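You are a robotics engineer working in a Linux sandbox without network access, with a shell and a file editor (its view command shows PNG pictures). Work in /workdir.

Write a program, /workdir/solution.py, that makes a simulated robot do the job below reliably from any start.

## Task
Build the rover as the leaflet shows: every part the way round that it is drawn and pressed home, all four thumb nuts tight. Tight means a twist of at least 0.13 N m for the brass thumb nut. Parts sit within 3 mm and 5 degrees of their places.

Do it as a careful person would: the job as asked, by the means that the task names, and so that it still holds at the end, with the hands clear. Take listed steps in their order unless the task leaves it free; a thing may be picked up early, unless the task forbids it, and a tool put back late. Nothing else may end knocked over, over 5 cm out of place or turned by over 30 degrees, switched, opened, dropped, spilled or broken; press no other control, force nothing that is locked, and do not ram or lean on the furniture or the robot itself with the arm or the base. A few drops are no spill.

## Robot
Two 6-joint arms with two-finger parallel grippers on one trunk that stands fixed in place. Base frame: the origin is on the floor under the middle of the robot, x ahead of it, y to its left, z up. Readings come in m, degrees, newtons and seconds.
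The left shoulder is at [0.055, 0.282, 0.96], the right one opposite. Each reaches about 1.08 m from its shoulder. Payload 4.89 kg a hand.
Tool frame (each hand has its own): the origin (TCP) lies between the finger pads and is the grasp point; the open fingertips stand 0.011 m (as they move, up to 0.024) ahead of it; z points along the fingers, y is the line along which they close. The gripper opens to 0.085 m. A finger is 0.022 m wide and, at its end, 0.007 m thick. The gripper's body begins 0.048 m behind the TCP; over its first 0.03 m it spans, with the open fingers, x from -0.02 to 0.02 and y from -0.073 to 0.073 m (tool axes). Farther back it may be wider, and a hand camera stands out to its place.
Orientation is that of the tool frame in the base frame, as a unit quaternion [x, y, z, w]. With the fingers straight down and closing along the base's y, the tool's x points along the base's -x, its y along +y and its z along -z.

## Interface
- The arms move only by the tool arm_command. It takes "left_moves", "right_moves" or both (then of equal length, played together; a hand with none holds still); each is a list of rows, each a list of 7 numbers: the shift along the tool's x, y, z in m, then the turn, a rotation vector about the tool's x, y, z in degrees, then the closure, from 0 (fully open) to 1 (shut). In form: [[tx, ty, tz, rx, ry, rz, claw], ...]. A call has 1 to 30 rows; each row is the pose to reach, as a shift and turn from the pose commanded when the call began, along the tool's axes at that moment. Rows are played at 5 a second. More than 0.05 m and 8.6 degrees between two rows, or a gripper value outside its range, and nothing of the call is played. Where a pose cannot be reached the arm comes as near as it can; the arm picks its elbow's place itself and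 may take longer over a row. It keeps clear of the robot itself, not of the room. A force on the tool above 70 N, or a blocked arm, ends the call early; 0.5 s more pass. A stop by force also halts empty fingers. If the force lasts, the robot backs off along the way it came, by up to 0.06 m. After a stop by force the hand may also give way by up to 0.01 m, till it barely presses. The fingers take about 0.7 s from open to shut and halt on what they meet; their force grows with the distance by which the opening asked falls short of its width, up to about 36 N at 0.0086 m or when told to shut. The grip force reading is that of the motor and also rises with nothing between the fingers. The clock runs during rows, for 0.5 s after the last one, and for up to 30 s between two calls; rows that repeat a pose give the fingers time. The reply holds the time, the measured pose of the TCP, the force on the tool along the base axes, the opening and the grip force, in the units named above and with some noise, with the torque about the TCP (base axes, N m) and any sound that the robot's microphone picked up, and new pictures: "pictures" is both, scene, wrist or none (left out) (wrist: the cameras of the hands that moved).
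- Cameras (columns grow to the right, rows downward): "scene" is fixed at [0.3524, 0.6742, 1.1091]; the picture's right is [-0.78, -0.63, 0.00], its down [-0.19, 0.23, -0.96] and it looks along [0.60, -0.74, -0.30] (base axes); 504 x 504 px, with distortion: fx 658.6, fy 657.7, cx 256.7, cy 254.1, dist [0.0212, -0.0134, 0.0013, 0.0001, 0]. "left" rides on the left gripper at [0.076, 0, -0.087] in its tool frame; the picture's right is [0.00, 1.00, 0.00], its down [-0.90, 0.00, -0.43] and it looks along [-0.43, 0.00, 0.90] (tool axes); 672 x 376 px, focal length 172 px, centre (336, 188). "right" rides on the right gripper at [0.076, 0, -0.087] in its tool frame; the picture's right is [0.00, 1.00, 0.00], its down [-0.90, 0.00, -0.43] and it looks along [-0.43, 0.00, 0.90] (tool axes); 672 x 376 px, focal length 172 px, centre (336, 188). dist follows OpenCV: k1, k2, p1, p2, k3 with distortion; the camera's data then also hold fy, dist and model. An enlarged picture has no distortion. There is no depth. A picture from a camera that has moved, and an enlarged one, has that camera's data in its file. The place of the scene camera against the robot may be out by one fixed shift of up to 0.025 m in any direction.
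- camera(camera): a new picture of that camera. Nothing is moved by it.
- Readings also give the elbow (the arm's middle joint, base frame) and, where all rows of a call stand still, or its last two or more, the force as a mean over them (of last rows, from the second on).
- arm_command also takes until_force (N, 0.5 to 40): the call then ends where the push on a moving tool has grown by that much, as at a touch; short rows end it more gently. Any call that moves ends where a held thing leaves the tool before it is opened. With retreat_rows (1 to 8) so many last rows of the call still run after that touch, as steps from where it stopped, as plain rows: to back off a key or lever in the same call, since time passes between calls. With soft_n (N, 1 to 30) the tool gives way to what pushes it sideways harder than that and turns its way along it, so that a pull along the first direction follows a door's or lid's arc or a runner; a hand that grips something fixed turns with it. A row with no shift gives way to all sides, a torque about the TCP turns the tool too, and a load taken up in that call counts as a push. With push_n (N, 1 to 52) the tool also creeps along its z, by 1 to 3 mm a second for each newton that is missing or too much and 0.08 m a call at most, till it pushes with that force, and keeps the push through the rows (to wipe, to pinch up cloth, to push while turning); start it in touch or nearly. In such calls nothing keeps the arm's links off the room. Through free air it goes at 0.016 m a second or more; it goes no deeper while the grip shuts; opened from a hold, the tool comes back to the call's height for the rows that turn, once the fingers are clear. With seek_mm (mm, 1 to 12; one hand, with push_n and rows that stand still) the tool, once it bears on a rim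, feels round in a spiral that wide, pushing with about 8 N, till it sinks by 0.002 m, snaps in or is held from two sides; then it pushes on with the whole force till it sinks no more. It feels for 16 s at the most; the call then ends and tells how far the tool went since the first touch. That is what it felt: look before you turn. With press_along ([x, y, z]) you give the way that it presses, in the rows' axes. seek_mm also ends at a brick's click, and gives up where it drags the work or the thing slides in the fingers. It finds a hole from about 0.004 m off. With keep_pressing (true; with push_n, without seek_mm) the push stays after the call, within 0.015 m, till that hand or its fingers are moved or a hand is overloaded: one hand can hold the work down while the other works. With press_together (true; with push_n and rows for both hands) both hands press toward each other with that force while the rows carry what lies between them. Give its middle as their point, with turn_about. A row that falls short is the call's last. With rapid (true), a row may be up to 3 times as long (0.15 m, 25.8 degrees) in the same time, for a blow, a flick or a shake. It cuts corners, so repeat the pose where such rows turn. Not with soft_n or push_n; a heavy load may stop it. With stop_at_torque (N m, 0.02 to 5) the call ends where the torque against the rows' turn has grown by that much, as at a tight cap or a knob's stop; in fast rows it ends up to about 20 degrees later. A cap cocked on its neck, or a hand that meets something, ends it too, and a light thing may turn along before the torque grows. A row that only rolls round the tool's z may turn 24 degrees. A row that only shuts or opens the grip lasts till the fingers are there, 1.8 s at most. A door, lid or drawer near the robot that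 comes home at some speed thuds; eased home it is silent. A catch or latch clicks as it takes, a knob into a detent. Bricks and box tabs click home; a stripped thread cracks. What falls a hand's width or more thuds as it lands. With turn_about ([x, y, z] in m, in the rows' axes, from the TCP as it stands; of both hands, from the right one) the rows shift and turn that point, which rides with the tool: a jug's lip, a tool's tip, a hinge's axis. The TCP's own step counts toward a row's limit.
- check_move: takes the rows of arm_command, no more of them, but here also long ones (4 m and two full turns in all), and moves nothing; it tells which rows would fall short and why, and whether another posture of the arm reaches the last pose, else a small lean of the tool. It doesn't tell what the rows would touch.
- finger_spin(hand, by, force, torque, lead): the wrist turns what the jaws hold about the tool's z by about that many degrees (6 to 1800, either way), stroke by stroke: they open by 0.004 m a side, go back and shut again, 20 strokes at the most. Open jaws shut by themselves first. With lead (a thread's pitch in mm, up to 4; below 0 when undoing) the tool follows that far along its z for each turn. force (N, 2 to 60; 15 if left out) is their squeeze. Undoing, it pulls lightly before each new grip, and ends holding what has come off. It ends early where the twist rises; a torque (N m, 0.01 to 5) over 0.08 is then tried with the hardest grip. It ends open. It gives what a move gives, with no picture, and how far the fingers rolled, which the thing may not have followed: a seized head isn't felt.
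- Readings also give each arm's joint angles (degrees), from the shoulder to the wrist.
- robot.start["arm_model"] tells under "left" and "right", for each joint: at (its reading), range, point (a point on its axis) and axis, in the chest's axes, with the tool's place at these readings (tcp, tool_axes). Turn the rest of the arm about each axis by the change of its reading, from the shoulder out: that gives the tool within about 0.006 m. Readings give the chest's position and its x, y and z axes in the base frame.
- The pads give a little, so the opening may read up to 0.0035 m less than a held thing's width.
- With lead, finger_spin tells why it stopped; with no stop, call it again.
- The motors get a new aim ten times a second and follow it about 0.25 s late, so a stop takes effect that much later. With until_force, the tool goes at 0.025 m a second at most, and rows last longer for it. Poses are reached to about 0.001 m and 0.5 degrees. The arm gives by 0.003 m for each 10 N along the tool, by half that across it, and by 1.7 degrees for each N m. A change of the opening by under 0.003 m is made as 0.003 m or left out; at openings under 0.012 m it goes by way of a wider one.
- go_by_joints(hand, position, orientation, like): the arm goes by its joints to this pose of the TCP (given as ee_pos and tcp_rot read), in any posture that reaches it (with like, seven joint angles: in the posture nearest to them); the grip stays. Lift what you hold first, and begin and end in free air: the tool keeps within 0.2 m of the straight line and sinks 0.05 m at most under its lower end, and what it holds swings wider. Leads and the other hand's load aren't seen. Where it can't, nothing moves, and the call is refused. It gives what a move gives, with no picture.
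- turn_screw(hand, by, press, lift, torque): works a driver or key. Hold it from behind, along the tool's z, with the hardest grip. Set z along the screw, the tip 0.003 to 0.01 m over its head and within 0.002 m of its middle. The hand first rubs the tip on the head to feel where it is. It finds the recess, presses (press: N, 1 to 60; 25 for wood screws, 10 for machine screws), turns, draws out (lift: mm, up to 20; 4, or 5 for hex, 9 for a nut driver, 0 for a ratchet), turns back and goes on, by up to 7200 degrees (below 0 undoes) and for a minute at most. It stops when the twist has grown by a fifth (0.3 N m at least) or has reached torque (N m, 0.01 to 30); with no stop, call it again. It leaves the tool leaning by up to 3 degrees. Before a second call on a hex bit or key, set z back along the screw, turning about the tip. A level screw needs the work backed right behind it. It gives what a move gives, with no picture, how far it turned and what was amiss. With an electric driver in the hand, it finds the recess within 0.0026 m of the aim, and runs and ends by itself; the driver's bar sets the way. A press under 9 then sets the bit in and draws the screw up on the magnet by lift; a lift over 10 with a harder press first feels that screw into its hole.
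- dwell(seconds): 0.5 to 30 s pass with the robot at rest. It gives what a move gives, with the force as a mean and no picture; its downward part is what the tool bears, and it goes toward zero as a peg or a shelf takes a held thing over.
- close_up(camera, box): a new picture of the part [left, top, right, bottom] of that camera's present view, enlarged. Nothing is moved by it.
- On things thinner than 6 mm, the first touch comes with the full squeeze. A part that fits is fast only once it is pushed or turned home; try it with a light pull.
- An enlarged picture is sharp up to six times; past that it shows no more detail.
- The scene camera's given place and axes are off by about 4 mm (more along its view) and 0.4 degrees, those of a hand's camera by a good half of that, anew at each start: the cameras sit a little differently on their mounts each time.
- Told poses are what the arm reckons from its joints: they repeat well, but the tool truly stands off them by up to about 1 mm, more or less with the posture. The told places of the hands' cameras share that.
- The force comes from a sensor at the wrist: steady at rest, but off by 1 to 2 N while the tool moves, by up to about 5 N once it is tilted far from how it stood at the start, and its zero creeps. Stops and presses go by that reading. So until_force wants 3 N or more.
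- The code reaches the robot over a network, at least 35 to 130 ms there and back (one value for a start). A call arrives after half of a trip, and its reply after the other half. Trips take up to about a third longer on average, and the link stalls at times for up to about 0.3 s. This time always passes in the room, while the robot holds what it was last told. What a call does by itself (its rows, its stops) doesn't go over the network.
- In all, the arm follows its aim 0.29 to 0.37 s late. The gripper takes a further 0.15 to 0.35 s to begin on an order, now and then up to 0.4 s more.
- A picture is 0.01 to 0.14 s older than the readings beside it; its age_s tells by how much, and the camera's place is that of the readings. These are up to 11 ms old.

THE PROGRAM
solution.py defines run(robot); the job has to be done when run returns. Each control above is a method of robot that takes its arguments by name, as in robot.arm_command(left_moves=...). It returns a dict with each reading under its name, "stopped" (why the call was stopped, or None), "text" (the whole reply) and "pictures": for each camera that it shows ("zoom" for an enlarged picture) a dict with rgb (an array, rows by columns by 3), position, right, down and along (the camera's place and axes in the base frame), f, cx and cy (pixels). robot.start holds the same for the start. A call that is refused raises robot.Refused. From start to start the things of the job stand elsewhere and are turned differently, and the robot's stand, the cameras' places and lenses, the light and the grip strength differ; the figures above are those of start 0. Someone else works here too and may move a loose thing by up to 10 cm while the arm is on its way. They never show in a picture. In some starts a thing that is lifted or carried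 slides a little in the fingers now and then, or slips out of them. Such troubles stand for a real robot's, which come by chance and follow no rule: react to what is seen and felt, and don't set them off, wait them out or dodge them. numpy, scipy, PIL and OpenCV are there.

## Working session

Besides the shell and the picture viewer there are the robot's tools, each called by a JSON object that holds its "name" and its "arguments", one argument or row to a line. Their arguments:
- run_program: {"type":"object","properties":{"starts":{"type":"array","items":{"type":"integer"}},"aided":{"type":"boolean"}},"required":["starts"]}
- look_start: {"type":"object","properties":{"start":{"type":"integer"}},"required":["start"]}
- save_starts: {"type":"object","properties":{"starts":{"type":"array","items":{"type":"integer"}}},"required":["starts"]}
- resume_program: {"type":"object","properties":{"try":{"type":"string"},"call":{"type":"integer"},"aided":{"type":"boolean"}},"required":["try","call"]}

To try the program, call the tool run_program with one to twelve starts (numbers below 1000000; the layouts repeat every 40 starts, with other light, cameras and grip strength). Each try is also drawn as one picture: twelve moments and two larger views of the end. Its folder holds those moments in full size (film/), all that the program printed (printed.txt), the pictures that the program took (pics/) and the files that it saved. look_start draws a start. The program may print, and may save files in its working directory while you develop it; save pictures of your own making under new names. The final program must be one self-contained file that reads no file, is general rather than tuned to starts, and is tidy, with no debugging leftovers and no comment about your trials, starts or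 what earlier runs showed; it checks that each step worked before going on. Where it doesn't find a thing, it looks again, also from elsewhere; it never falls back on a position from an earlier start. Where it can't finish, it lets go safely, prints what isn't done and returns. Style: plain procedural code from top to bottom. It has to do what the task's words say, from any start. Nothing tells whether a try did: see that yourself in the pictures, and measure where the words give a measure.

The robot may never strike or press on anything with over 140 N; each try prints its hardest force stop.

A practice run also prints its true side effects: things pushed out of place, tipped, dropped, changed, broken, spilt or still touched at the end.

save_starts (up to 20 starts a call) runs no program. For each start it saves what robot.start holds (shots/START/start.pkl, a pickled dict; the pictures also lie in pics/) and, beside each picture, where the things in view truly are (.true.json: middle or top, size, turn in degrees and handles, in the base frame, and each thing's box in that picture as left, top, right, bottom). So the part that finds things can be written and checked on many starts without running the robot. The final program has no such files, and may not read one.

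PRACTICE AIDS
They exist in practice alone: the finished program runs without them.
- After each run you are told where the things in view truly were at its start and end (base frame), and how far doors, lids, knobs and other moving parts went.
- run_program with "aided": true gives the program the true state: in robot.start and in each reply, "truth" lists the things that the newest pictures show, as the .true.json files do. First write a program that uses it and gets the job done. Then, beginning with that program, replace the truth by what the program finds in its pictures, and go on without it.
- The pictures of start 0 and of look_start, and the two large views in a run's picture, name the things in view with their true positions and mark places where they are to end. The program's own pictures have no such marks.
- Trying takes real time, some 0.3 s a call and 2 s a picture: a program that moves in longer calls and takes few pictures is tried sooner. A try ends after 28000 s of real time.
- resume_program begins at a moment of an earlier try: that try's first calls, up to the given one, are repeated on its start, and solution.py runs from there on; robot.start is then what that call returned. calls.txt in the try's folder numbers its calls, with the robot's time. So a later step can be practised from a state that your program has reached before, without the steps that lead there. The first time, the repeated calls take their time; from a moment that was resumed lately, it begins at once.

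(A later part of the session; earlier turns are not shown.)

```bash
cd /workdir; cat src/a_geometry.py src/b_solids.py src/c_parts.py
```

```text
import functools
import itertools

import cv2
import numpy as np
from scipy import ndimage
from scipy.spatial import ConvexHull
from scipy.spatial.transform import Rotation

# ---------------------------------------------------------------- frames

MM = 0.001
X, Y, Z = np.eye(3)
inv = np.linalg.inv


def dot(a, b):
    return (np.asarray(a, float) * b).sum(-1)


def norm(v):
    return np.sqrt(dot(v, v))


def unit(v):
    return np.asarray(v, float) / np.maximum(norm(v), 1e-12)[..., None]


def shift(x=0.0, y=0.0, z=0.0):
    pose = np.eye(4)
    pose[:3, 3] = x, y, z
    return pose


def turn(axis, degrees):
    pose = np.eye(4)
    pose[:3, :3] = cv2.Rodrigues(np.radians(degrees) * np.asarray(axis, float))[0]
    return pose


def placed(pose, point):
    """The same orientation, at another point."""
    pose = pose.copy()
    pose[:3, 3] = point
    return pose


def apply(pose, points):
    """Points carried by a pose, or by each of several poses."""
    spun = np.asarray(points, float) @ pose[..., :3, :3].swapaxes(-1, -2)
    return spun + (pose[..., None, :3, 3] if np.ndim(points) > 1 else pose[..., :3, 3])


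def rotvec(pose):
    return np.degrees(Rotation.from_matrix(pose[:3, :3]).as_rotvec())


def swing(a, b):
    """The smallest turn that takes direction a to direction b."""
    axis = np.cross(a, b)
    return turn(unit(axis) if norm(axis) > 1e-9 else X, angle(a, b))


def heading(v):
    return np.degrees(np.arctan2(v[1], v[0]))


def angle(a, b):
    return np.degrees(np.arctan2(norm(np.cross(a, b)), dot(a, b)))


def wrap(degrees):
    return (degrees + 180.0) % 360.0 - 180.0


DOWN = turn(Y, 180)


def tool_down(yaw, lean=0.0, toward=0.0):
    """Fingers down, rolled by yaw, then leant so that they point a little toward a heading."""
    axis = np.array([np.sin(np.radians(toward)), -np.cos(np.radians(toward)), 0.0])
    return turn(axis, lean) @ turn(Z, yaw) @ DOWN


# ---------------------------------------------------------------- arm kinematics

HANDS = ("left", "right")
SIDE = {"left": 1.0, "right": -1.0}
OTHER = {"left": "right", "right": "left"}


def posture(hand, poses):
    """The elbow-up arm for tool poses: stretch (m), wrist angles (degrees) and the middles of the wrist's joints."""
    side = SIDE[hand]
    base = np.array([0.06, 0.42 * side, 0.96])
    y, z = poses[..., :3, 1], poses[..., :3, 2]
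    wrist = poses[..., :3, 3] - 0.242 * z
    to_wrist = wrist - base
    swivel = np.arctan2(to_wrist[..., 1], to_wrist[..., 0]) + side * np.arcsin(np.minimum(1, 0.134 / norm(to_wrist[..., :2])))
    ahead = np.stack([np.cos(swivel), np.sin(swivel), 0 * swivel], -1)
    across = np.cross(Z, ahead)
    link = unit(np.cross(z, across))
    knuckle = wrist - 0.1 * link
    forearm = knuckle + side * 0.127 * across
    zero = np.cross(link, z)
    return {
        "stretch": np.hypot(dot(knuckle - base, ahead), knuckle[..., 2] - base[2]),
        "yaw": np.degrees(np.arcsin(np.clip(dot(z, across), -1, 1))),
        "roll": np.degrees(np.arctan2(dot(np.cross(zero, y), z), dot(zero, y))),
        "joints": np.stack([wrist, knuckle, forearm], -2),
    }


# ---------------------------------------------------------------- shapes (sizes in mm)


def hull(colour, corners):
    """A convex solid: its faces, and its edges with the faces on either side."""
    corners = np.asarray(corners, float) * MM
    shell = ConvexHull(corners)
    planes, face = np.unique(np.round(shell.equations, 7), axis=0, return_inverse=True)
    own, opposite = np.nonzero(face[:, None] < face[shell.neighbors])
    sides = planes[np.stack([face[own], face[shell.neighbors[own, opposite]]], 1), :3]
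    middle = (corners.min(0) + corners.max(0)) / 2
    return {
        "colour": colour,
        "corners": corners,
        "triangles": shell.simplices,
        "normals": planes[:, :3],
        "offsets": -planes[:, 3],
        "edges": shell.simplices[own[:, None], (opposite[:, None] + [1, 2]) % 3],
        "sides": sides,
        "crisp": (sides[:, 0] * sides[:, 1]).sum(1) < 0.6,
        "middle": middle,
        "radius": norm(corners - middle).max(),
    }


def block(colour, x, y, z, bevel=0.0):
    """A box; each of x, y, z is a span, or a width about zero."""
    spans = np.array([(-v / 2, v / 2) if np.isscalar(v) else v for v in (x, y, z)], float)
    signs = np.array([[a, b, c] for a in (-1, 1) for b in (-1, 1) for c in (-1, 1)])
    half = abs(spans[:, 1] - spans[:, 0]) / 2
    insets = bevel * (1 - np.eye(3)) if bevel else np.zeros((1, 3))
    return hull(colour, np.vstack([spans.mean(1) + signs * (half - inset) for inset in insets]))


def rod(colour, profile, axis=2, at=(0, 0), facets=20):
    """A round solid about an axis, from (place along the axis, diameter) pairs."""
    around = np.linspace(0, 2 * np.pi, facets, endpoint=False)
    circle = np.stack([np.cos(around), np.sin(around)], 1) / (1 + np.cos(np.pi / facets))
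    return hull(colour, np.vstack([np.insert(at + circle * width, axis, place, 1) for place, width in profile]))


def frame(colour, at, inner, wall, z, lead=0.8):
    """Four walls round a rectangular socket, with a lead-in at the top."""
    (x, y), (a, b) = at, np.array(inner) / 2
    section = [(0, z[0]), (0, z[1] - lead), (lead, z[1]), (wall, z[1]), (wall, z[0])]
    sides = [[(1, 1), (1, -1)], [(-1, 1), (-1, -1)], [(1, 1), (-1, 1)], [(1, -1), (-1, -1)]]
    return [hull(colour, [[x + u * (a + d), y + v * (b + d), h] for d, h in section for u, v in ends]) for ends in sides]


def plate(colour, width, length, z, radius):
    """A flat plate with rounded corners."""
    arc = np.radians(np.linspace(0, 90, 5))
    quarter = np.stack([np.cos(arc), np.sin(arc)], 1) * radius + [width / 2 - radius, length / 2 - radius]
    return hull(colour, [[a * x, b * y, h] for x, y in quarter for a in (-1, 1) for b in (-1, 1) for h in z])


def cast(solids, origin, rays):
    """Where unit rays first meet the solids: distance, index of the solid (-1 for none) and face normal."""
    depth, which, facing = np.full(len(rays), np.inf), np.full(len(rays), -1), np.zeros((len(rays), 3))
    for index, solid in enumerate(solids):
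        to_middle = solid["middle"] - origin
        near = np.flatnonzero(to_middle @ to_middle - (rays @ to_middle) ** 2 < solid["radius"] ** 2)
        if not len(near):
            continue
        slope = rays[near] @ solid["normals"].T + 1e-12
        reach = (solid["offsets"] - solid["normals"] @ origin) / slope
        entries = np.where(slope < 0, reach, -np.inf)
        entry = entries.max(1)
        hit = (entry > 0) & (entry < np.where(slope > 0, reach, np.inf).min(1)) & (entry < depth[near])
        depth[near[hit]], which[near[hit]] = entry[hit], index
        facing[near[hit]] = solid["normals"][entries[hit].argmax(1)]
    return depth, which, facing


def moved(solids, pose):
    """The solids, put at a pose."""
    spin = pose[:3, :3].T
    return [
        {
            **solid,
            "corners": apply(pose, solid["corners"]),
            "middle": apply(pose, solid["middle"]),
            "normals": solid["normals"] @ spin,
            "offsets": solid["offsets"] + solid["normals"] @ spin @ pose[:3, 3],
            "sides": solid["sides"] @ spin,
        }
        for solid in solids
    ]


def skin(solids, spacing):
    """Points all over the solids' surfaces."""
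    points = [solid["corners"] for solid in solids]
    for a, b, c in np.vstack([solid["corners"][solid["triangles"]] for solid in solids]):
        count = int(1.5 * norm([a - b, b - c, c - a]).max() / spacing) + 1
        u, v = np.array(np.tril_indices(count + 1))[..., None] / count
        points.append(a + u * (b - a) + v * (c - b))
    points = np.vstack(points)
    return points[np.unique(np.round(points / spacing) @ [1e6, 1e3, 1], return_index=True)[1]]


# ---------------------------------------------------------------- the kit
# Each part is described as it sits in the rover: y forward, z up.

TABLE = 0.74
POSTS = [(-37, -76), (37, -76), (-37, 42), (37, 42)]


def chassis_shape():
    solids = [plate("black", 107.7, 175.7, (14, 17), 10), block("steel", 24, (-49, -43), (17, 17.3))]
    solids += frame("black", (0, -26), (27.2, 49.2), 2.4, (17, 23))
    solids += frame("black", (0, 76), (40.5, 8.5), 2.4, (17, 24))
    for x, colour in ((41, "red"), (-41, "blue")):
        solids += frame("black", (x, -26), (19.5, 66.5), 2.4, (17, 23))
        solids.append(block(colour, (x - 8.5, x + 8.5), (-57, -39), (17, 17.3)))
    for post in POSTS:
        solids.append(rod("black", [(17, 4.8), (44, 4.8)], at=post, facets=10))
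        solids.append(rod("steel", [(44, 4.9), (52.3, 4.9), (53, 3.4)], at=post, facets=10))
    return solids


def battery_shape():
    def section(y, inset):
        rim = [(12 - inset, 8.5 - inset), (13 - inset, 7.5 - inset)]
        return [[a * x, y, 8.5 + b * z] for x, z in rim for a in (-1, 1) for b in (-1, 1)]

    return [
        hull("orange", section(-12.6, 0) + section(23, 0) + section(24, 1)),
        hull("black", section(-12.6, 0) + section(-20, 0) + section(-21, 1)),
        rod("steel", [(-24, 7.8), (-21, 7.8)], 1, (6.2, 8.5), 8),
        rod("steel", [(-24, 5.2), (-21, 5.2)], 1, (-6.2, 8.5), 8),
    ]


def motor_shape(colour, side):
    return [
        block("yellow", 19, (-9, 33), (0, 22.5), 1),
        block("yellow", 19, (-33, -9), (0, 3), 0.5),
        rod("steel", [(-24, 18.6), (-9, 18.6)], 1, (0, 12)),
        rod(colour, [(-33, 16), (-31.5, 18.6), (-24, 18.6)], 1, (0, 12)),
        rod("black", [(side * 9.5, 5.6), (side * 9.55, 5.6)], 0, (20, 11), 12),
    ]


def wheel_shape():
    """About the z axis, the axle pointing down."""
    return [
        rod("black", [(-10, 52.3), (-7.8, 56), (7.8, 56), (10, 52.3)], facets=32),
        rod("yellow", [(-10.1, 42), (10.1, 42)], facets=24),
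        rod("yellow", [(-15, 9.2), (-10.1, 9.2)], facets=12),
        rod("steel", [(-26, 3.4), (-25.2, 5), (-15, 5)], facets=12),
    ]


def deck_shape():
    solids = [block("teal", 96, 160, (0, 3))]
    solids += [rod("", [(-0.05, 6), (3.05, 6)], at=(x, y + 8), facets=12) for x, y in POSTS]
    solids += frame("black", (0, -6), (12.6, 40.6), 3, (3, 14)) + frame("black", (0, 70), (14.6, 8.6), 2.2, (3, 11))
    return solids + [rod("black", [(3, 14.6), (10, 14.6)], at=(0, -64)), rod("", [(9, 8.4), (10.05, 8.4)], at=(0, -64))]


def board_shape():
    return [
        plate("red", 42.2, 58, (0, 1.6), 1.5),
        block("black", 12, 40, (-10, 0)),
        block("steel", 12, (-30, -16), (1.6, 11.6), 0.3),
        block("black", 12.5, (0, 12), (1.6, 2.5)),
        block("black", (18.2, 20.6), (-20, 26), (1.6, 10.2)),
        block("black", (-20.6, -18.2), (-20, 26), (1.6, 10.2)),
    ]


def sensor_shape():
    solids = [block("black", 14, 8, (-7, 0), 0.4), block("black", 20.4, 13, (0, 3.8), 0.3)]
    solids.append(block("blue", 44.8, (-5.3, -3.9), (3.8, 24)))
    for x in (-13, 13):
        solids += [rod("steel", [(-3.9, 16), (8.2, 16)], 1, (x, 14)), rod("black", [(8, 12), (8.25, 12)], 1, (x, 14))]
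    return solids


def tray_shape(colour):
    return [block(colour, 213, 273, (0, 5))] + frame(colour, (0, 0), (213, 273), 3.7, (0, 10))


def white_tray_shape():
    pegs = [rod("black", [(5, 4), (15, 4)], at=(x, -11), facets=8) for x in (-80, -30, 20, 70)]
    return tray_shape("white") + pegs + [block("black", (x - 3, x + 3), (34, 126), (5, 17)) for x in (-45, 45)]


def tan_tray_shape():
    solids = tray_shape("tan") + [rod("black", [(5, 14.6), (12, 14.6)], at=(30, 105))]
    solids += frame("black", (-50, 105), (14.6, 8.6), 2.2, (5, 13)) + frame("black", (-45, 5), (40.8, 8.8), 2.5, (5, 12))
    return solids + frame("black", (68, -50), (12.8, 40.8), 2.8, (5, 16.5))


SHAPES = {
    "chassis": chassis_shape(),
    "bumper": [block("red", 84, 15, (0, 12), 1.3), block("red", 40, 8, (-6, 0), 0.3)],
    "battery": battery_shape(),
    "red motor": motor_shape("red", 1),
    "blue motor": motor_shape("blue", -1),
    "wheel": wheel_shape(),
    "spacer": [rod("white", [(-14, 12.9), (14, 12.9)]), rod("black", [(-14.05, 5.7), (14.05, 5.7)], facets=12)],
    "deck": deck_shape(),
    "nut": [
        rod("brass", [(2.5, 19.8), (11, 19.8)]),
        rod("brass", [(0, 12), (2.5, 12)]),
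        rod("", [(-0.05, 5.4), (11.05, 5.4)], facets=12),
    ],
    "board": board_shape(),
    "lamp": [
        rod("black", [(-6.2, 6.4), (-5.5, 7.8), (0, 7.8)], facets=12),
        rod("black", [(0, 17.8), (5, 17.8)]),
        rod("amber", [(5, 17), (16, 16.6), (20.6, 12.1)]),
    ],
    "sensor": sensor_shape(),
    "white tray": white_tray_shape(),
    "tan tray": tan_tray_shape(),
    "leaflet": [hull("white", [[x, y, z] for x, z in ((0, 0), (160, 300), (170, 0)) for y in (-209, 209)])],
}


# ---------------------------------------------------------------- the gripper


def fingertip(opening):
    """How far the fingertips stand ahead of the TCP at an opening (both in mm)."""
    return np.sqrt(57.5**2 - (opening / 2 - 5.7) ** 2) - 33.6


def closure(opening):
    """The claw value that gives an opening in mm."""
    return float(np.interp(opening, [0, 13.2, 25.2, 43.2, 60, 85.2], [1, 0.85, 0.7, 0.5, 0.3, 0]))


@functools.cache
def gripper_shape(opening):
    """The two pads first, then the links, the body and the camera, in the tool's frame."""
    a, t = opening / 2, fingertip(opening)
    knee = np.array([0.62 * a + 9.7, 0.62 * t - 57])
    links = [
        (7.5, [(a + 7, t - 6), (a + 11.5, t - 7), (a + 13.5, t - 13), (a + 13.5, t - 50), (a + 7, t - 50)]),
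        (13.5, [(a + 1.5, t - 42), (a + 8, t - 38), (a + 28, t - 44), (a + 32, t - 51), (a + 26, t - 58), (a + 3, t - 52)]),
        (13.5, [(a + 2, t - 46), (a + 14, t - 46), (19, -78), (8, -78)]),
        (17.8, [knee + [-6.5, 3], knee + [6.5, 3], (7, -84), (20, -84)]),
        (11, [(a + 20, t - 52), (a + 32, t - 50), (0.4 * a + 59, t - 96), (0.4 * a + 52, t - 103), (28, -92), (28, -76)]),
    ]
    pad = [(7.5, t), (10, t - 1), (11, t - 3.5), (11, t - 37.5)]
    solids = [hull("black", [[b * x, s * y, z] for x, z in pad for b in (-1, 1) for y in (a, a + 7.3)]) for s in (-1, 1)]
    solids += [hull("black", [[b * x, s * y, z] for y, z in side for b in (-1, 1)]) for x, side in links for s in (-1, 1)]
    return solids + [
        hull("black", [[b * 17, s * y, z] for y, z in ((18, -48), (40, -76), (38, -100)) for b in (-1, 1) for s in (-1, 1)]),
        rod("black", [(-96, 66), (-101, 76), (-190, 78)], facets=12),
        block("black", (-54, -30), 33, (-119, -81)),
        hull("black", [[x, y, z] for x, z in ((36, -115), (36, -127), (75, -100), (75, -111)) for y in (-7, 7)]),
        hull("black", [[x, y, z] for x, z in ((65, -92), (86, -81), (99, -104), (77, -116)) for y in (-16, 16)]),
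    ]
```

```bash
cd /workdir; cat src/d_vision.py src/e_finding.py
```

```text
# ---------------------------------------------------------------- fitting shapes to pictures

MOUNT = np.array([[0, -0.9024, -0.4308, 0.076], [1, 0, 0, 0], [0, -0.4308, 0.9024, -0.087], [0, 0, 0, 1.0]])
CORRECTION = {hand: np.eye(4) for hand in HANDS}

# Per colour: log red/green, log blue/green, log lightness, and how much that lightness varies.
PALETTE = {
    "red": (0.8, 0.0, 4.7, 9),
    "orange": (0.47, -0.55, 4.9, 9),
    "amber": (0.42, -0.9, 4.9, 9),
    "yellow": (0.16, -0.92, 5.0, 9),
    "brass": (0.14, -0.66, 5.0, 9),
    "blue": (-0.35, 0.55, 4.6, 9),
    "teal": (-0.62, 0.07, 5.0, 9),
    "tan": (0.15, -0.16, 5.1, 0.6),
    "white": (0.0, -0.01, 5.35, 0.45),
    "steel": (0.02, -0.03, 4.9, 9),
    "black": (-0.02, 0.04, 4.0, 0.5),
    "": (0.0, 0.0, 4.9, 9),
}
COLOURS = list(PALETTE)
TINTS = np.array(list(PALETTE.values()))[:, :3]
BLACK, NOTHING = COLOURS.index("black"), COLOURS.index("")
TABLE_TINT = np.array([-0.13, 0.11])
GLARE = 5.42


def lens(picture):
    """The camera's pose for a picture."""
    return picture["camera"] @ CORRECTION[picture["hand"]]


def pixels(picture, points):
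    """Where points, given in the camera's frame, fall in the picture."""
    return points[..., :2] / np.maximum(points[..., 2:], 0.005) * picture["f"] + picture["centre"]


def inside(picture, spots, border=3):
    return ((spots > border) & (spots < np.array(picture["rgb"].shape[1::-1]) - border)).all(-1)


def sample(image, spots):
    spots = (spots - 0.5).astype(np.float32)
    return cv2.remap(image, spots[..., 0], spots[..., 1], cv2.INTER_LINEAR, borderMode=cv2.BORDER_REPLICATE)


def tint(rgb):
    logs = np.log(rgb + np.float32(12))
    return np.stack([logs[..., 0] - logs[..., 1], logs[..., 2] - logs[..., 1], np.log(rgb.mean(-1) + np.float32(12))], -1)


def likeness(tints, colour):
    """How well tints suit a colour, from 0 to 1."""
    red, blue, light, spread = PALETTE[colour]
    strength = np.hypot(red, blue)
    off = (tints[..., :2] - [red, blue]) @ turn(Z, heading([red, blue]))[:2, :2]
    if strength > 0.4:
        off[..., 1] *= strength / np.maximum(strength + off[..., 0], strength)
        off[..., 0] = np.minimum(off[..., 0], 0)
    darker = tints[..., 2] - light
    darker = np.maximum(darker, 0) if colour == "black" else np.minimum(darker, 0)
    widths = 0.06 + strength * np.array([0.25, 0.07])
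    like = np.exp(-0.5 * (((off / widths) ** 2).sum(-1) + (darker / spread) ** 2))
    return np.maximum(like, 0.8 * (tints[..., 2] > GLARE)) if colour == "brass" else like


def outline(solids, eye, step):
    """Points on the edges that show from the eye: place, direction, and colour and facing on either side."""
    ends = np.vstack([solid["corners"][solid["edges"]] for solid in solids])
    sides = np.vstack([solid["sides"] for solid in solids])
    front = np.einsum("eij,ej->ei", sides, eye - ends[:, 0]) > 0
    ends = ends[(front[:, 0] != front[:, 1]) | (front[:, 0] & np.concatenate([solid["crisp"] for solid in solids]))]
    along = ends[:, 1] - ends[:, 0]
    total = np.concatenate([[0], np.cumsum(norm(np.cross(along, unit(ends[:, 0] - eye))))])
    place = np.interp(np.arange(step / 2, total[-1], step), total, np.arange(len(total)))
    edge = np.minimum(place.astype(int), len(ends) - 1)
    points, along = ends[edge, 0] + along[edge] * (place - edge)[:, None], unit(along[edge])
    across = unit(np.cross(points - eye, along))
    rays = unit(points - eye + across * np.array([-0.12, 0, 0.12])[:, None, None] * MM)
    depth, which, facing = (v.reshape(3, len(points), -1) for v in cast(solids, eye, rays.reshape(-1, 3)))
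    depth = np.minimum(depth[..., 0], 9.0)
    colour = np.array([COLOURS.index(solid["colour"]) for solid in solids] + [NOTHING])[which[::2, :, 0]]
    flush = (colour[0] == colour[1]) & ((facing[0] * facing[2]).sum(1) > 0.6) & (abs(depth[0] - depth[2]) < MM)
    shows = (depth[1] > norm(points - eye) - 0.2 * MM) & ~flush
    return points[shows], across[shows], colour.T[shows], facing[::2].swapaxes(0, 1)[shows]


def edges_in(picture, solids, pose, spacing):
    """The unhidden outline of solids at a pose, in the camera's frame, with the step in tint expected across it."""
    camera = lens(picture)
    to_camera = inv(camera) @ pose
    distance = np.median([norm(apply(to_camera, solid["middle"])) for solid in solids])
    points, across, colour, facing = outline(solids, inv(to_camera)[:3, 3], spacing * distance / picture["f"])
    points, across = apply(to_camera, points), across @ to_camera[:3, :3].T
    spots = pixels(picture, points)
    keep = inside(picture, spots) & (points[:, 2] > 0.02)
    for blocker, where in picture["blockers"]:
        seen_from = inv(where) @ camera
        for aside in (-0.7 * MM, 0.7 * MM):
            rays = unit(points[keep] + aside * across[keep]) @ seen_from[:3, :3].T
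            keep[keep] = cast(blocker, seen_from[:3, 3], rays)[0] > norm(points[keep]) + 0.3 * MM
    points, across, spots, colour, upward = points[keep], across[keep], spots[keep], colour[keep], facing[keep] @ pose[2, :3]
    step = TINTS[colour[:, 1]] - TINTS[colour[:, 0]]
    dark = colour == BLACK
    step[:, 2] = np.where(dark[:, 0] != dark[:, 1], 1.0 * dark[:, 0] - dark[:, 1], 0)
    alike = colour[:, 0] == colour[:, 1]
    step[alike, 2] = 0.7 * np.diff(np.maximum(upward[alike], 0))[:, 0]
    along = np.cross(across, points)
    tangent = unit(pixels(picture, points + 1e-3 * along) - spots)
    return {"points": points, "spots": spots, "normals": tangent[:, ::-1] * [-1, 1], "colour": colour, "step": step}


def profiles(picture, edges, reach):
    """Across each edge point: offsets in pixels, and how well a real edge there suits the expected one."""
    offsets = np.arange(-reach - 2, reach + 2.1, 0.5)
    spots = edges["spots"][:, None] + edges["normals"][:, None] * offsets[:, None]
    along = edges["normals"][:, None, ::-1] * [1, -1]
    rgb = sum(sample(picture["rgb"], spots + k * along) for k in (-1.5, 0, 1.5)) / 3
    slope = norm(rgb[:, 6:-2] - rgb[:, 2:-6]) / 2
    tints = tint(rgb)
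    step = tints[:, 8:] - tints[:, :-8]
    sure = np.clip(norm(edges["step"]) / 0.35, 0, 1)[:, None]
    step[..., 2] *= np.where(abs(edges["step"][:, 2:]) > 0.1, 1, 0.4)
    suits = np.clip(0.25 + 1.5 * (unit(step) * unit(edges["step"])[:, None]).sum(-1), 0.05, 1)
    suits = np.maximum(suits, 0.7 * (np.maximum(tints[:, 8:, 2], tints[:, :-8, 2]) > GLARE))
    peak = np.zeros(slope.shape)
    peak[:, 1:-1] = (slope[:, 1:-1] >= slope[:, :-2]) & (slope[:, 1:-1] > slope[:, 2:])
    bend = np.minimum(np.roll(slope, 1, 1) - 2 * slope + np.roll(slope, -1, 1), -1e-6)
    exact = offsets[4:-4] + 0.25 * np.clip((np.roll(slope, 1, 1) - np.roll(slope, -1, 1)) / bend, -1, 1)
    faint = np.maximum(slope - 0.8, 0)
    return exact, peak * faint / (faint + 3) * (sure * suits + (1 - sure) * 0.6)


def nudge(twist):
    """The pose for a small shift (m) and turn (radians)."""
    return shift(*twist[:3]) @ turn(twist[3:], np.degrees(1))


def carried(pose):
    """The matrix that carries a small shift and turn from a pose's own axes into those it is given in."""
    spin = pose[:3, :3]
    return np.block([[spin, np.cross(pose[:3, 3], spin.T).T], [np.zeros((3, 3)), spin]])


def edge_term(picture, solids, pose, reach, spacing=5):
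    """Edge candidates for a picture, and how each point's offset changes as the solids move before the camera."""
    edges = edges_in(picture, solids, pose, spacing)
    points, normals = edges["points"], edges["normals"]
    if len(points) < 5:
        return None
    depth = points[:, 2:]
    pull = np.hstack([normals, -(normals * points[:, :2]).sum(1, keepdims=True) / depth]) * picture["f"] / depth
    scale = max(1.0, reach * picture["f"] / np.median(depth))
    offsets, worth = profiles(picture, edges, int(min(max(scale, 3), 40)))
    return {"slopes": np.hstack([pull, np.cross(points, pull)]), "offsets": offsets, "worth": worth, "scale": scale}


def best_step(terms, stiffness, rest):
    """Robust least squares: the unknowns that bring the edge points onto edges, held toward rest by stiffness."""
    step = np.zeros(len(rest))
    for narrow in (0.7, 0.5, 0.35, 0.25, 0.2):
        weights, pulls = stiffness.copy(), stiffness @ (rest - step)
        for term in terms:
            width = max(term["scale"] * narrow, 0.9)
            gaps = term["offsets"] - (term["slopes"] @ step)[:, None]
            worth = term["worth"] * np.exp(-0.5 * (gaps / width) ** 2)
            best = np.arange(len(gaps)), worth.argmax(1)
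            weighed = term["slopes"].T * worth[best] / width**2 * 0.3
            weights += weighed @ term["slopes"]
            pulls += weighed @ gaps[best]
        step += np.linalg.solve(weights, pulls)
    return step


def fit(solids, pose, pictures, reaches=(4, 2, 1), spread=(20, 20, 20, 30, 30, 30), axes=None):
    """The pose, near the given one, at which the solids suit the pictures; spread (mm, degrees) is along axes."""
    axes = placed(np.eye(4) if axes is None else axes, pose[:3, 3])
    stiffness = np.diag(1 / (np.array(spread) * np.repeat([MM, np.radians(1)], 3)) ** 2)
    gone = np.zeros(6)
    for reach in reaches:
        terms = []
        for picture in pictures:
            term = edge_term(picture, solids, pose, reach * MM)
            if term:
                terms.append({**term, "slopes": term["slopes"] @ carried(inv(lens(picture)) @ axes)})
        step = best_step(terms, stiffness, -gone)
        pose, gone = axes @ nudge(step) @ inv(axes) @ pose, gone + step
        axes = placed(axes, pose[:3, 3])
    return pose


# ---------------------------------------------------------------- finding things

# What to look for: per kind its key colour, middle and radius (mm) of the patch of that colour, the axes that may point up.
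LOOKS = {
    "tan tray": ("tan", (0, 0, 5), 110, [Z]),
    "white tray": ("white", (0, 0, 5), 110, [Z]),
    "chassis": ("black", (0, 0, 17), 60, [Z]),
    "deck": ("teal", (0, 0, 3), 55, [Z]),
    "wheel": ("black", (0, 0, 0), 16, [Y, -Z, unit([0, 0.6, 1])]),
    "red motor": ("yellow", (0, 12, 14), 12, [Z, X, -X, -Z]),
    "blue motor": ("yellow", (0, 12, 14), 12, [Z, X, -X, -Z]),
    "battery": ("orange", (0, 6, 10), 14, [Z, X, -X]),
    "board": ("red", (0, 0, 1), 22, [Z, -Z, unit([0.65, 0, 1]), unit([-0.65, 0, 1])]),
    "bumper": ("red", (0, 0, 5), 14, [Z, Y, -Z, unit([0, 1, 0.8])]),
    "sensor": ("blue", (0, -5, 14), 12, [-Y, unit([0, -1, -0.7]), unit([0, -1, 0.5]), Y, Z]),
    "lamp": ("amber", (0, 0, 12), 8, [Y, Z]),
    "nut": ("brass", (0, 0, 7), 9, [Z, -Z, unit([0, 0.55, 1])]),
    "spacer": ("white", (0, 0, 0), 8, [Y]),
}
ROUND = ("wheel", "spacer", "nut", "lamp")
COUNT = {kind: {"wheel": 2, "spacer": 4, "nut": 4}.get(kind, 1) for kind in SHAPES}
LEVEL = ("tan tray", "white tray", "chassis", "leaflet")
SURE = {kind: 0.1 if kind in LEVEL else {"board": 0.18, "spacer": 0.3, "nut": 0.28}.get(kind, 0.25) for kind in SHAPES}
FREE, FLAT = (20, 20, 20, 30, 30, 30), (20, 20, 0.001, 0.001, 0.001, 30)


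@functools.cache
def corners_of(kind):
    points = np.vstack([solid["corners"] for solid in SHAPES[kind]])
    return points[ConvexHull(points).vertices]


def middle_of(kind):
    return (corners_of(kind).min(0) + corners_of(kind).max(0)) / 2


def size_of(kind):
    return norm(corners_of(kind) - middle_of(kind)).max()


def foot(kind, pose):
    return apply(pose, corners_of(kind))[:, 2].min()


def floor_at(things, point):
    """The height of the table, or of the floor of the tray that lies at a point."""
    trays = [apply(inv(thing["pose"]), point) for thing in things if "tray" in thing["kind"]]
    return TABLE + 0.005 * any((abs(spot[:2]) < [0.11, 0.14]).all() for spot in trays)


def along_sight(picture, point, height):
    """The point at a height that the picture shows in the same place."""
    eye = lens(picture)[:3, 3]
    return eye + (point - eye) * (height - eye[2]) / (point[2] - eye[2])


def level_grid(middle, half, cell):
    """Points of a level grid, indexed [x, y]."""
    counts = np.round(np.broadcast_to(half, 2) / cell)
    x, y = np.meshgrid(*(np.arange(-n, n + 1) * cell for n in counts), indexing="ij")
    return middle + np.stack([x, y, 0 * x], -1)


def tints_at(picture, points):
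    """The picture's tints where it shows these points, and whether it does."""
    spots = pixels(picture, apply(inv(lens(picture)), points))
    return tint(sample(picture["rgb"], spots)), inside(picture, spots)


def balance(picture):
    """Log gains for red, green and blue that give the table top its own tint."""
    tints, shown = tints_at(picture, level_grid([0.8, 0, TABLE], (0.2, 0.6), 0.005))
    tints = tints[shown & (tints[..., 2] > 4.5)][:, :2]
    bluish = tints[:, 1] - tints[:, 0]
    usual = np.median(tints[bluish > np.median(bluish)], 0)
    for _ in range(5):
        usual = np.median(tints[norm(tints - usual) < 0.05], 0)
    return 1.1 * np.insert(TABLE_TINT - usual, 1, 0).astype(np.float32)


def balanced(rgb, gains):
    """The picture with the gains applied, but less so where it is nearly white."""
    return rgb * np.exp(gains * np.clip((255 - rgb.mean(-1, keepdims=True)) / 50, 0, 1))


def patches(picture, colour, radius, area):
    """Points where the picture shows a patch of a colour of about that radius, within an area (middle, half size)."""
    cell = max(radius / 8, MM)
    grid = level_grid(area[0], area[1], cell)
    tints, shown = tints_at(picture, grid)
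    like = (likeness(tints, colour) * shown).astype(np.float32)
    blur = [cv2.GaussianBlur(like, (0, 0), k * radius / cell) for k in (0.6, 1.8)]
    stands_out = blur[0] - blur[1]
    peak = (stands_out == ndimage.maximum_filter(stands_out, int(2 * radius / cell) + 1)) & (stands_out > 0.12)
    return grid[peak]


def rings(picture, area, known):
    """Poses of standing spacers, told by their tops: a bright ring round a dark hole."""
    grid = level_grid([*area[0][:2], TABLE + 0.0305], area[1], 0.7 * MM)
    tints, shown = tints_at(picture, grid)
    light = cv2.GaussianBlur(tints[..., 2], (0, 0), 1)
    around = [np.roll(light, (round(6.7 * np.cos(a)), round(6.7 * np.sin(a))), (0, 1)) for a in np.arange(12) * np.pi / 6]
    depth = (np.min(around, 0) - light) * shown * (np.min(around, 0) > 4.9)
    tops = grid[(depth == ndimage.maximum_filter(depth, 9)) & (depth > 0.3)]
    return [shift(*along_sight(picture, top, floor_at(known, top) + 0.028) - 0.014 * Z) for top in tops]


def match(kind, picture, point, floor):
    """The resting poses near a point whose colours suit the picture best, each with its score."""
    _, key, _, ups = LOOKS[kind]
    solids = SHAPES[kind]
    eye, cell, slack = lens(picture)[:3, 3], max(size_of(kind) / 13, 0.9 * MM), 5
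    grid = level_grid(point, 17 * cell, cell)
    tints, shown = tints_at(picture, level_grid(point, (17 + slack) * cell, cell / 2))
    names = sorted({solid["colour"] for solid in solids} - {"", "steel"})
    like = np.stack([np.where(shown, likeness(tints, name), 0.3) for name in names], -1).astype(np.float32)
    like = np.atleast_3d(cv2.GaussianBlur(like, (3, 3), 1))[::2, ::2]
    labels = np.array([solid["colour"] for solid in solids] + ["-"])
    found = []
    for up in ups:
        rest = swing(up, Z)
        height = TABLE if kind in LEVEL else floor + 0.01 * (kind == "deck") - foot(kind, rest)
        scored = []
        yaws = range(-120, -50, 10) if "tray" in kind else range(0, 360, 10)
        for yaw in [0] if kind in ROUND and abs(up[2]) == 1 else yaws:
            pose = turn(Z, yaw) @ rest
            lever = apply(pose, np.array(key) * MM)
            pose = placed(pose, along_sight(picture, point, height + lever[2]) - lever)
            rays = unit(grid - eye).reshape(-1, 3) @ pose[:3, :3]
            seen = labels[cast(solids, apply(inv(pose), eye), rays)[1]].reshape(grid.shape[:2])
            masks = np.stack([seen == name for name in names], -1)
            areas = masks.sum((0, 1))
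            rim = np.atleast_3d(cv2.dilate(masks.astype(np.uint8), np.ones((5, 5)))) * ~masks
            weights = (masks / (areas + 1e-9) - 0.7 * rim / (rim.sum((0, 1)) + 1e-9)) * np.sqrt(areas) / np.sqrt(areas).sum()
            scores = cv2.matchTemplate(like, weights.astype(np.float32), cv2.TM_CCORR)
            offset = (np.array(np.unravel_index(scores.argmax(), scores.shape)) - slack) * cell
            scored.append((scores.max(), shift(*offset) @ pose))
        found.append(max(scored, key=lambda entry: entry[0]))
    return found


def agreement(solids, pose, pictures):
    """How well the pictures bear out solids at a pose: the share of their outline with a fitting edge and colours."""
    total, count, seen = 0.0, 8.0, {}
    for picture in pictures:
        edges = edges_in(picture, solids, pose, 4)
        if len(edges["spots"]) < 5:
            continue
        slack = max(1.0, 0.5 * MM * picture["f"] / np.median(edges["points"][:, 2]))
        offsets, worth = profiles(picture, edges, int(2 * slack))
        good = (worth * np.exp(-0.5 * (offsets / slack) ** 2)).max(1)
        sides = tint(sample(picture["rgb"], edges["spots"][:, None] + (slack + 2) * edges["normals"][:, None] * [[-1], [1]]))
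        for index in set(edges["colour"].ravel()) - {NOTHING, COLOURS.index("steel")}:
            here = edges["colour"] == index
            like = np.sqrt(likeness(sides, COLOURS[index]))
            good *= np.where(here, 0.4 + 0.6 * like, 1).prod(1)
            if here.sum() > 8 and (index != BLACK or len(solids) < 5):
                seen[index] = max(seen.get(index, 0), like[here].mean())
        weight = np.where(edges["colour"][:, 0] == edges["colour"][:, 1], 0.3, 1.0)
        total, count = total + good @ weight, count + weight.sum()
    return total / count * min(1.0, 0.4 + 1.5 * min(seen.values(), default=0))


def showing(pictures, point):
    return [p for p in pictures if inside(p, pixels(p, apply(inv(lens(p)), point)), 10)]


def settle_on(kind, pose, pictures, known=()):
    """A thing, fitted to the pictures from a guessed pose, with a score for how well they bear it out."""
    pictures = showing(pictures, pose[:3, 3])
    wide = min(size_of(kind) / MM / 7, 12)
    pose = fit(SHAPES[kind], pose, pictures, (wide + 0.5,), FLAT)
    pose = fit(SHAPES[kind], pose, pictures, (wide + 0.5, wide / 2 + 1, 1.5, 1), FLAT if kind in LEVEL else FREE)
    sunk = max(0.0, floor_at(known, pose[:3, 3]) - 2 * MM - foot(kind, pose)) * (kind not in LEVEL + ("deck",))
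    return {"kind": kind, "pose": pose, "score": agreement(SHAPES[kind], pose, pictures) - 20 * sunk}


def explained(things, picture, point, colour):
    """Whether a known thing accounts for a patch of colour at a point."""
    eye = lens(picture)[:3, 3]
    for thing in things:
        solids, back = SHAPES[thing["kind"]], inv(thing["pose"])
        which = cast(solids, apply(back, eye), unit(point - eye)[None] @ back[:3, :3].T)[1][0]
        if which >= 0 and "tray" not in thing["kind"] and (thing["kind"] == "leaflet" or solids[which]["colour"] == colour):
            return True
    return False


def overlap(a, b):
    """Whether the middle of one of two things lies within the box of the other."""
    for one, other in ((a, b), (b, a)):
        point, box = apply(inv(other["pose"]) @ one["pose"], middle_of(one["kind"])), corners_of(other["kind"])
        if a["kind"] not in LEVEL and b["kind"] not in LEVEL and (point > box.min(0)).all() and (point < box.max(0)).all():
            return True
    return False


def guesses_for(kind, pictures, area, known):
    """Rough poses for a kind of thing, the most promising first."""
    colour, _, radius, _ = LOOKS[kind]
    guesses = []
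    for picture in pictures:
        for point in patches(picture, colour, radius * MM, area):
            if not explained(known, picture, point, colour):
                guesses += [guess for guess in match(kind, picture, point, floor_at(known, point)) if guess[0] > 0.2]
        if kind == "spacer":
            guesses += [(1, pose) for pose in rings(picture, area, known)]
    if COUNT[kind] > 1:
        guesses = [(0, fit(SHAPES[kind], pose, showing(pictures, pose[:3, 3]), (2,), FLAT)) for _, pose in guesses]
        guesses = [(agreement(SHAPES[kind], pose, showing(pictures, pose[:3, 3])), pose) for _, pose in guesses]
    return [pose for _, pose in sorted(guesses, key=lambda guess: -guess[0])]


def discover(kind, pictures, area, known, wanted):
    """Up to so many things of a kind that the pictures show within an area, apart from the known things."""
    tried = []
    for pose in guesses_for(kind, pictures, area, known):
        alike = (norm((pose - old)[:3, 3]) < 0.3 * size_of(kind) and angle(pose[2, :3], old[2, :3]) < 10 for old in tried)
        if len(tried) < 6 + 5 * wanted and not any(alike):
            tried.append(pose)
    found = [settle_on(kind, pose, pictures, known) for pose in tried]
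    chosen = []
    for thing in sorted(found, key=lambda thing: -thing["score"]):
        if len(chosen) < wanted and thing["score"] > SURE[kind] and not any(overlap(thing, other) for other in known + chosen):
            chosen.append(thing)
    return chosen


def find_leaflet(tray, pictures):
    """The leaflet stands behind the tan tray and to its left."""
    guesses = [shift(*tray[:3, 3]) @ shift(x, y) @ turn(Z, yaw) for x in (0.18, 0.21) for y in (0.22, 0.26, 0.3) for yaw in (-5, 5)]
    return max((settle_on("leaflet", pose, pictures) for pose in guesses), key=lambda thing: thing["score"])


def calibrate(things, pictures, reaches):
    """Fits level things and the cameras' places on their mounts together."""
    units = np.repeat([MM, np.radians(1)], 3)
    spread = np.concatenate([np.array(FLAT) * units] * len(things) + [np.repeat([2, 0.25], 3) * units * 0.2] * 2)
    for reach in reaches:
        terms = []
        for index, thing in enumerate(things):
            axes = shift(*thing["pose"][:3, 3])
            for picture in pictures:
                term = edge_term(picture, SHAPES[thing["kind"]], thing["pose"], reach * MM, 8)
                if term:
                    slopes = np.zeros((len(term["slopes"]), len(things) + 2, 6))
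                    slopes[:, index] = term["slopes"] @ carried(inv(lens(picture)) @ axes)
                    slopes[:, len(things) + HANDS.index(picture["hand"])] = -term["slopes"]
                    terms.append({**term, "slopes": slopes.reshape(len(slopes), -1)})
        off = [np.r_[CORRECTION[hand][:3, 3], np.radians(rotvec(CORRECTION[hand]))] for hand in HANDS]
        steps = best_step(terms, np.diag(1 / spread**2), -np.r_[np.zeros(6 * len(things)), *off]).reshape(-1, 6)
        for thing, step in zip(things, steps):
            axes = shift(*thing["pose"][:3, 3])
            thing["pose"] = axes @ nudge(step) @ inv(axes) @ thing["pose"]
        for hand, step in zip(HANDS, steps[-2:]):
            CORRECTION[hand] = CORRECTION[hand] @ nudge(step)
```

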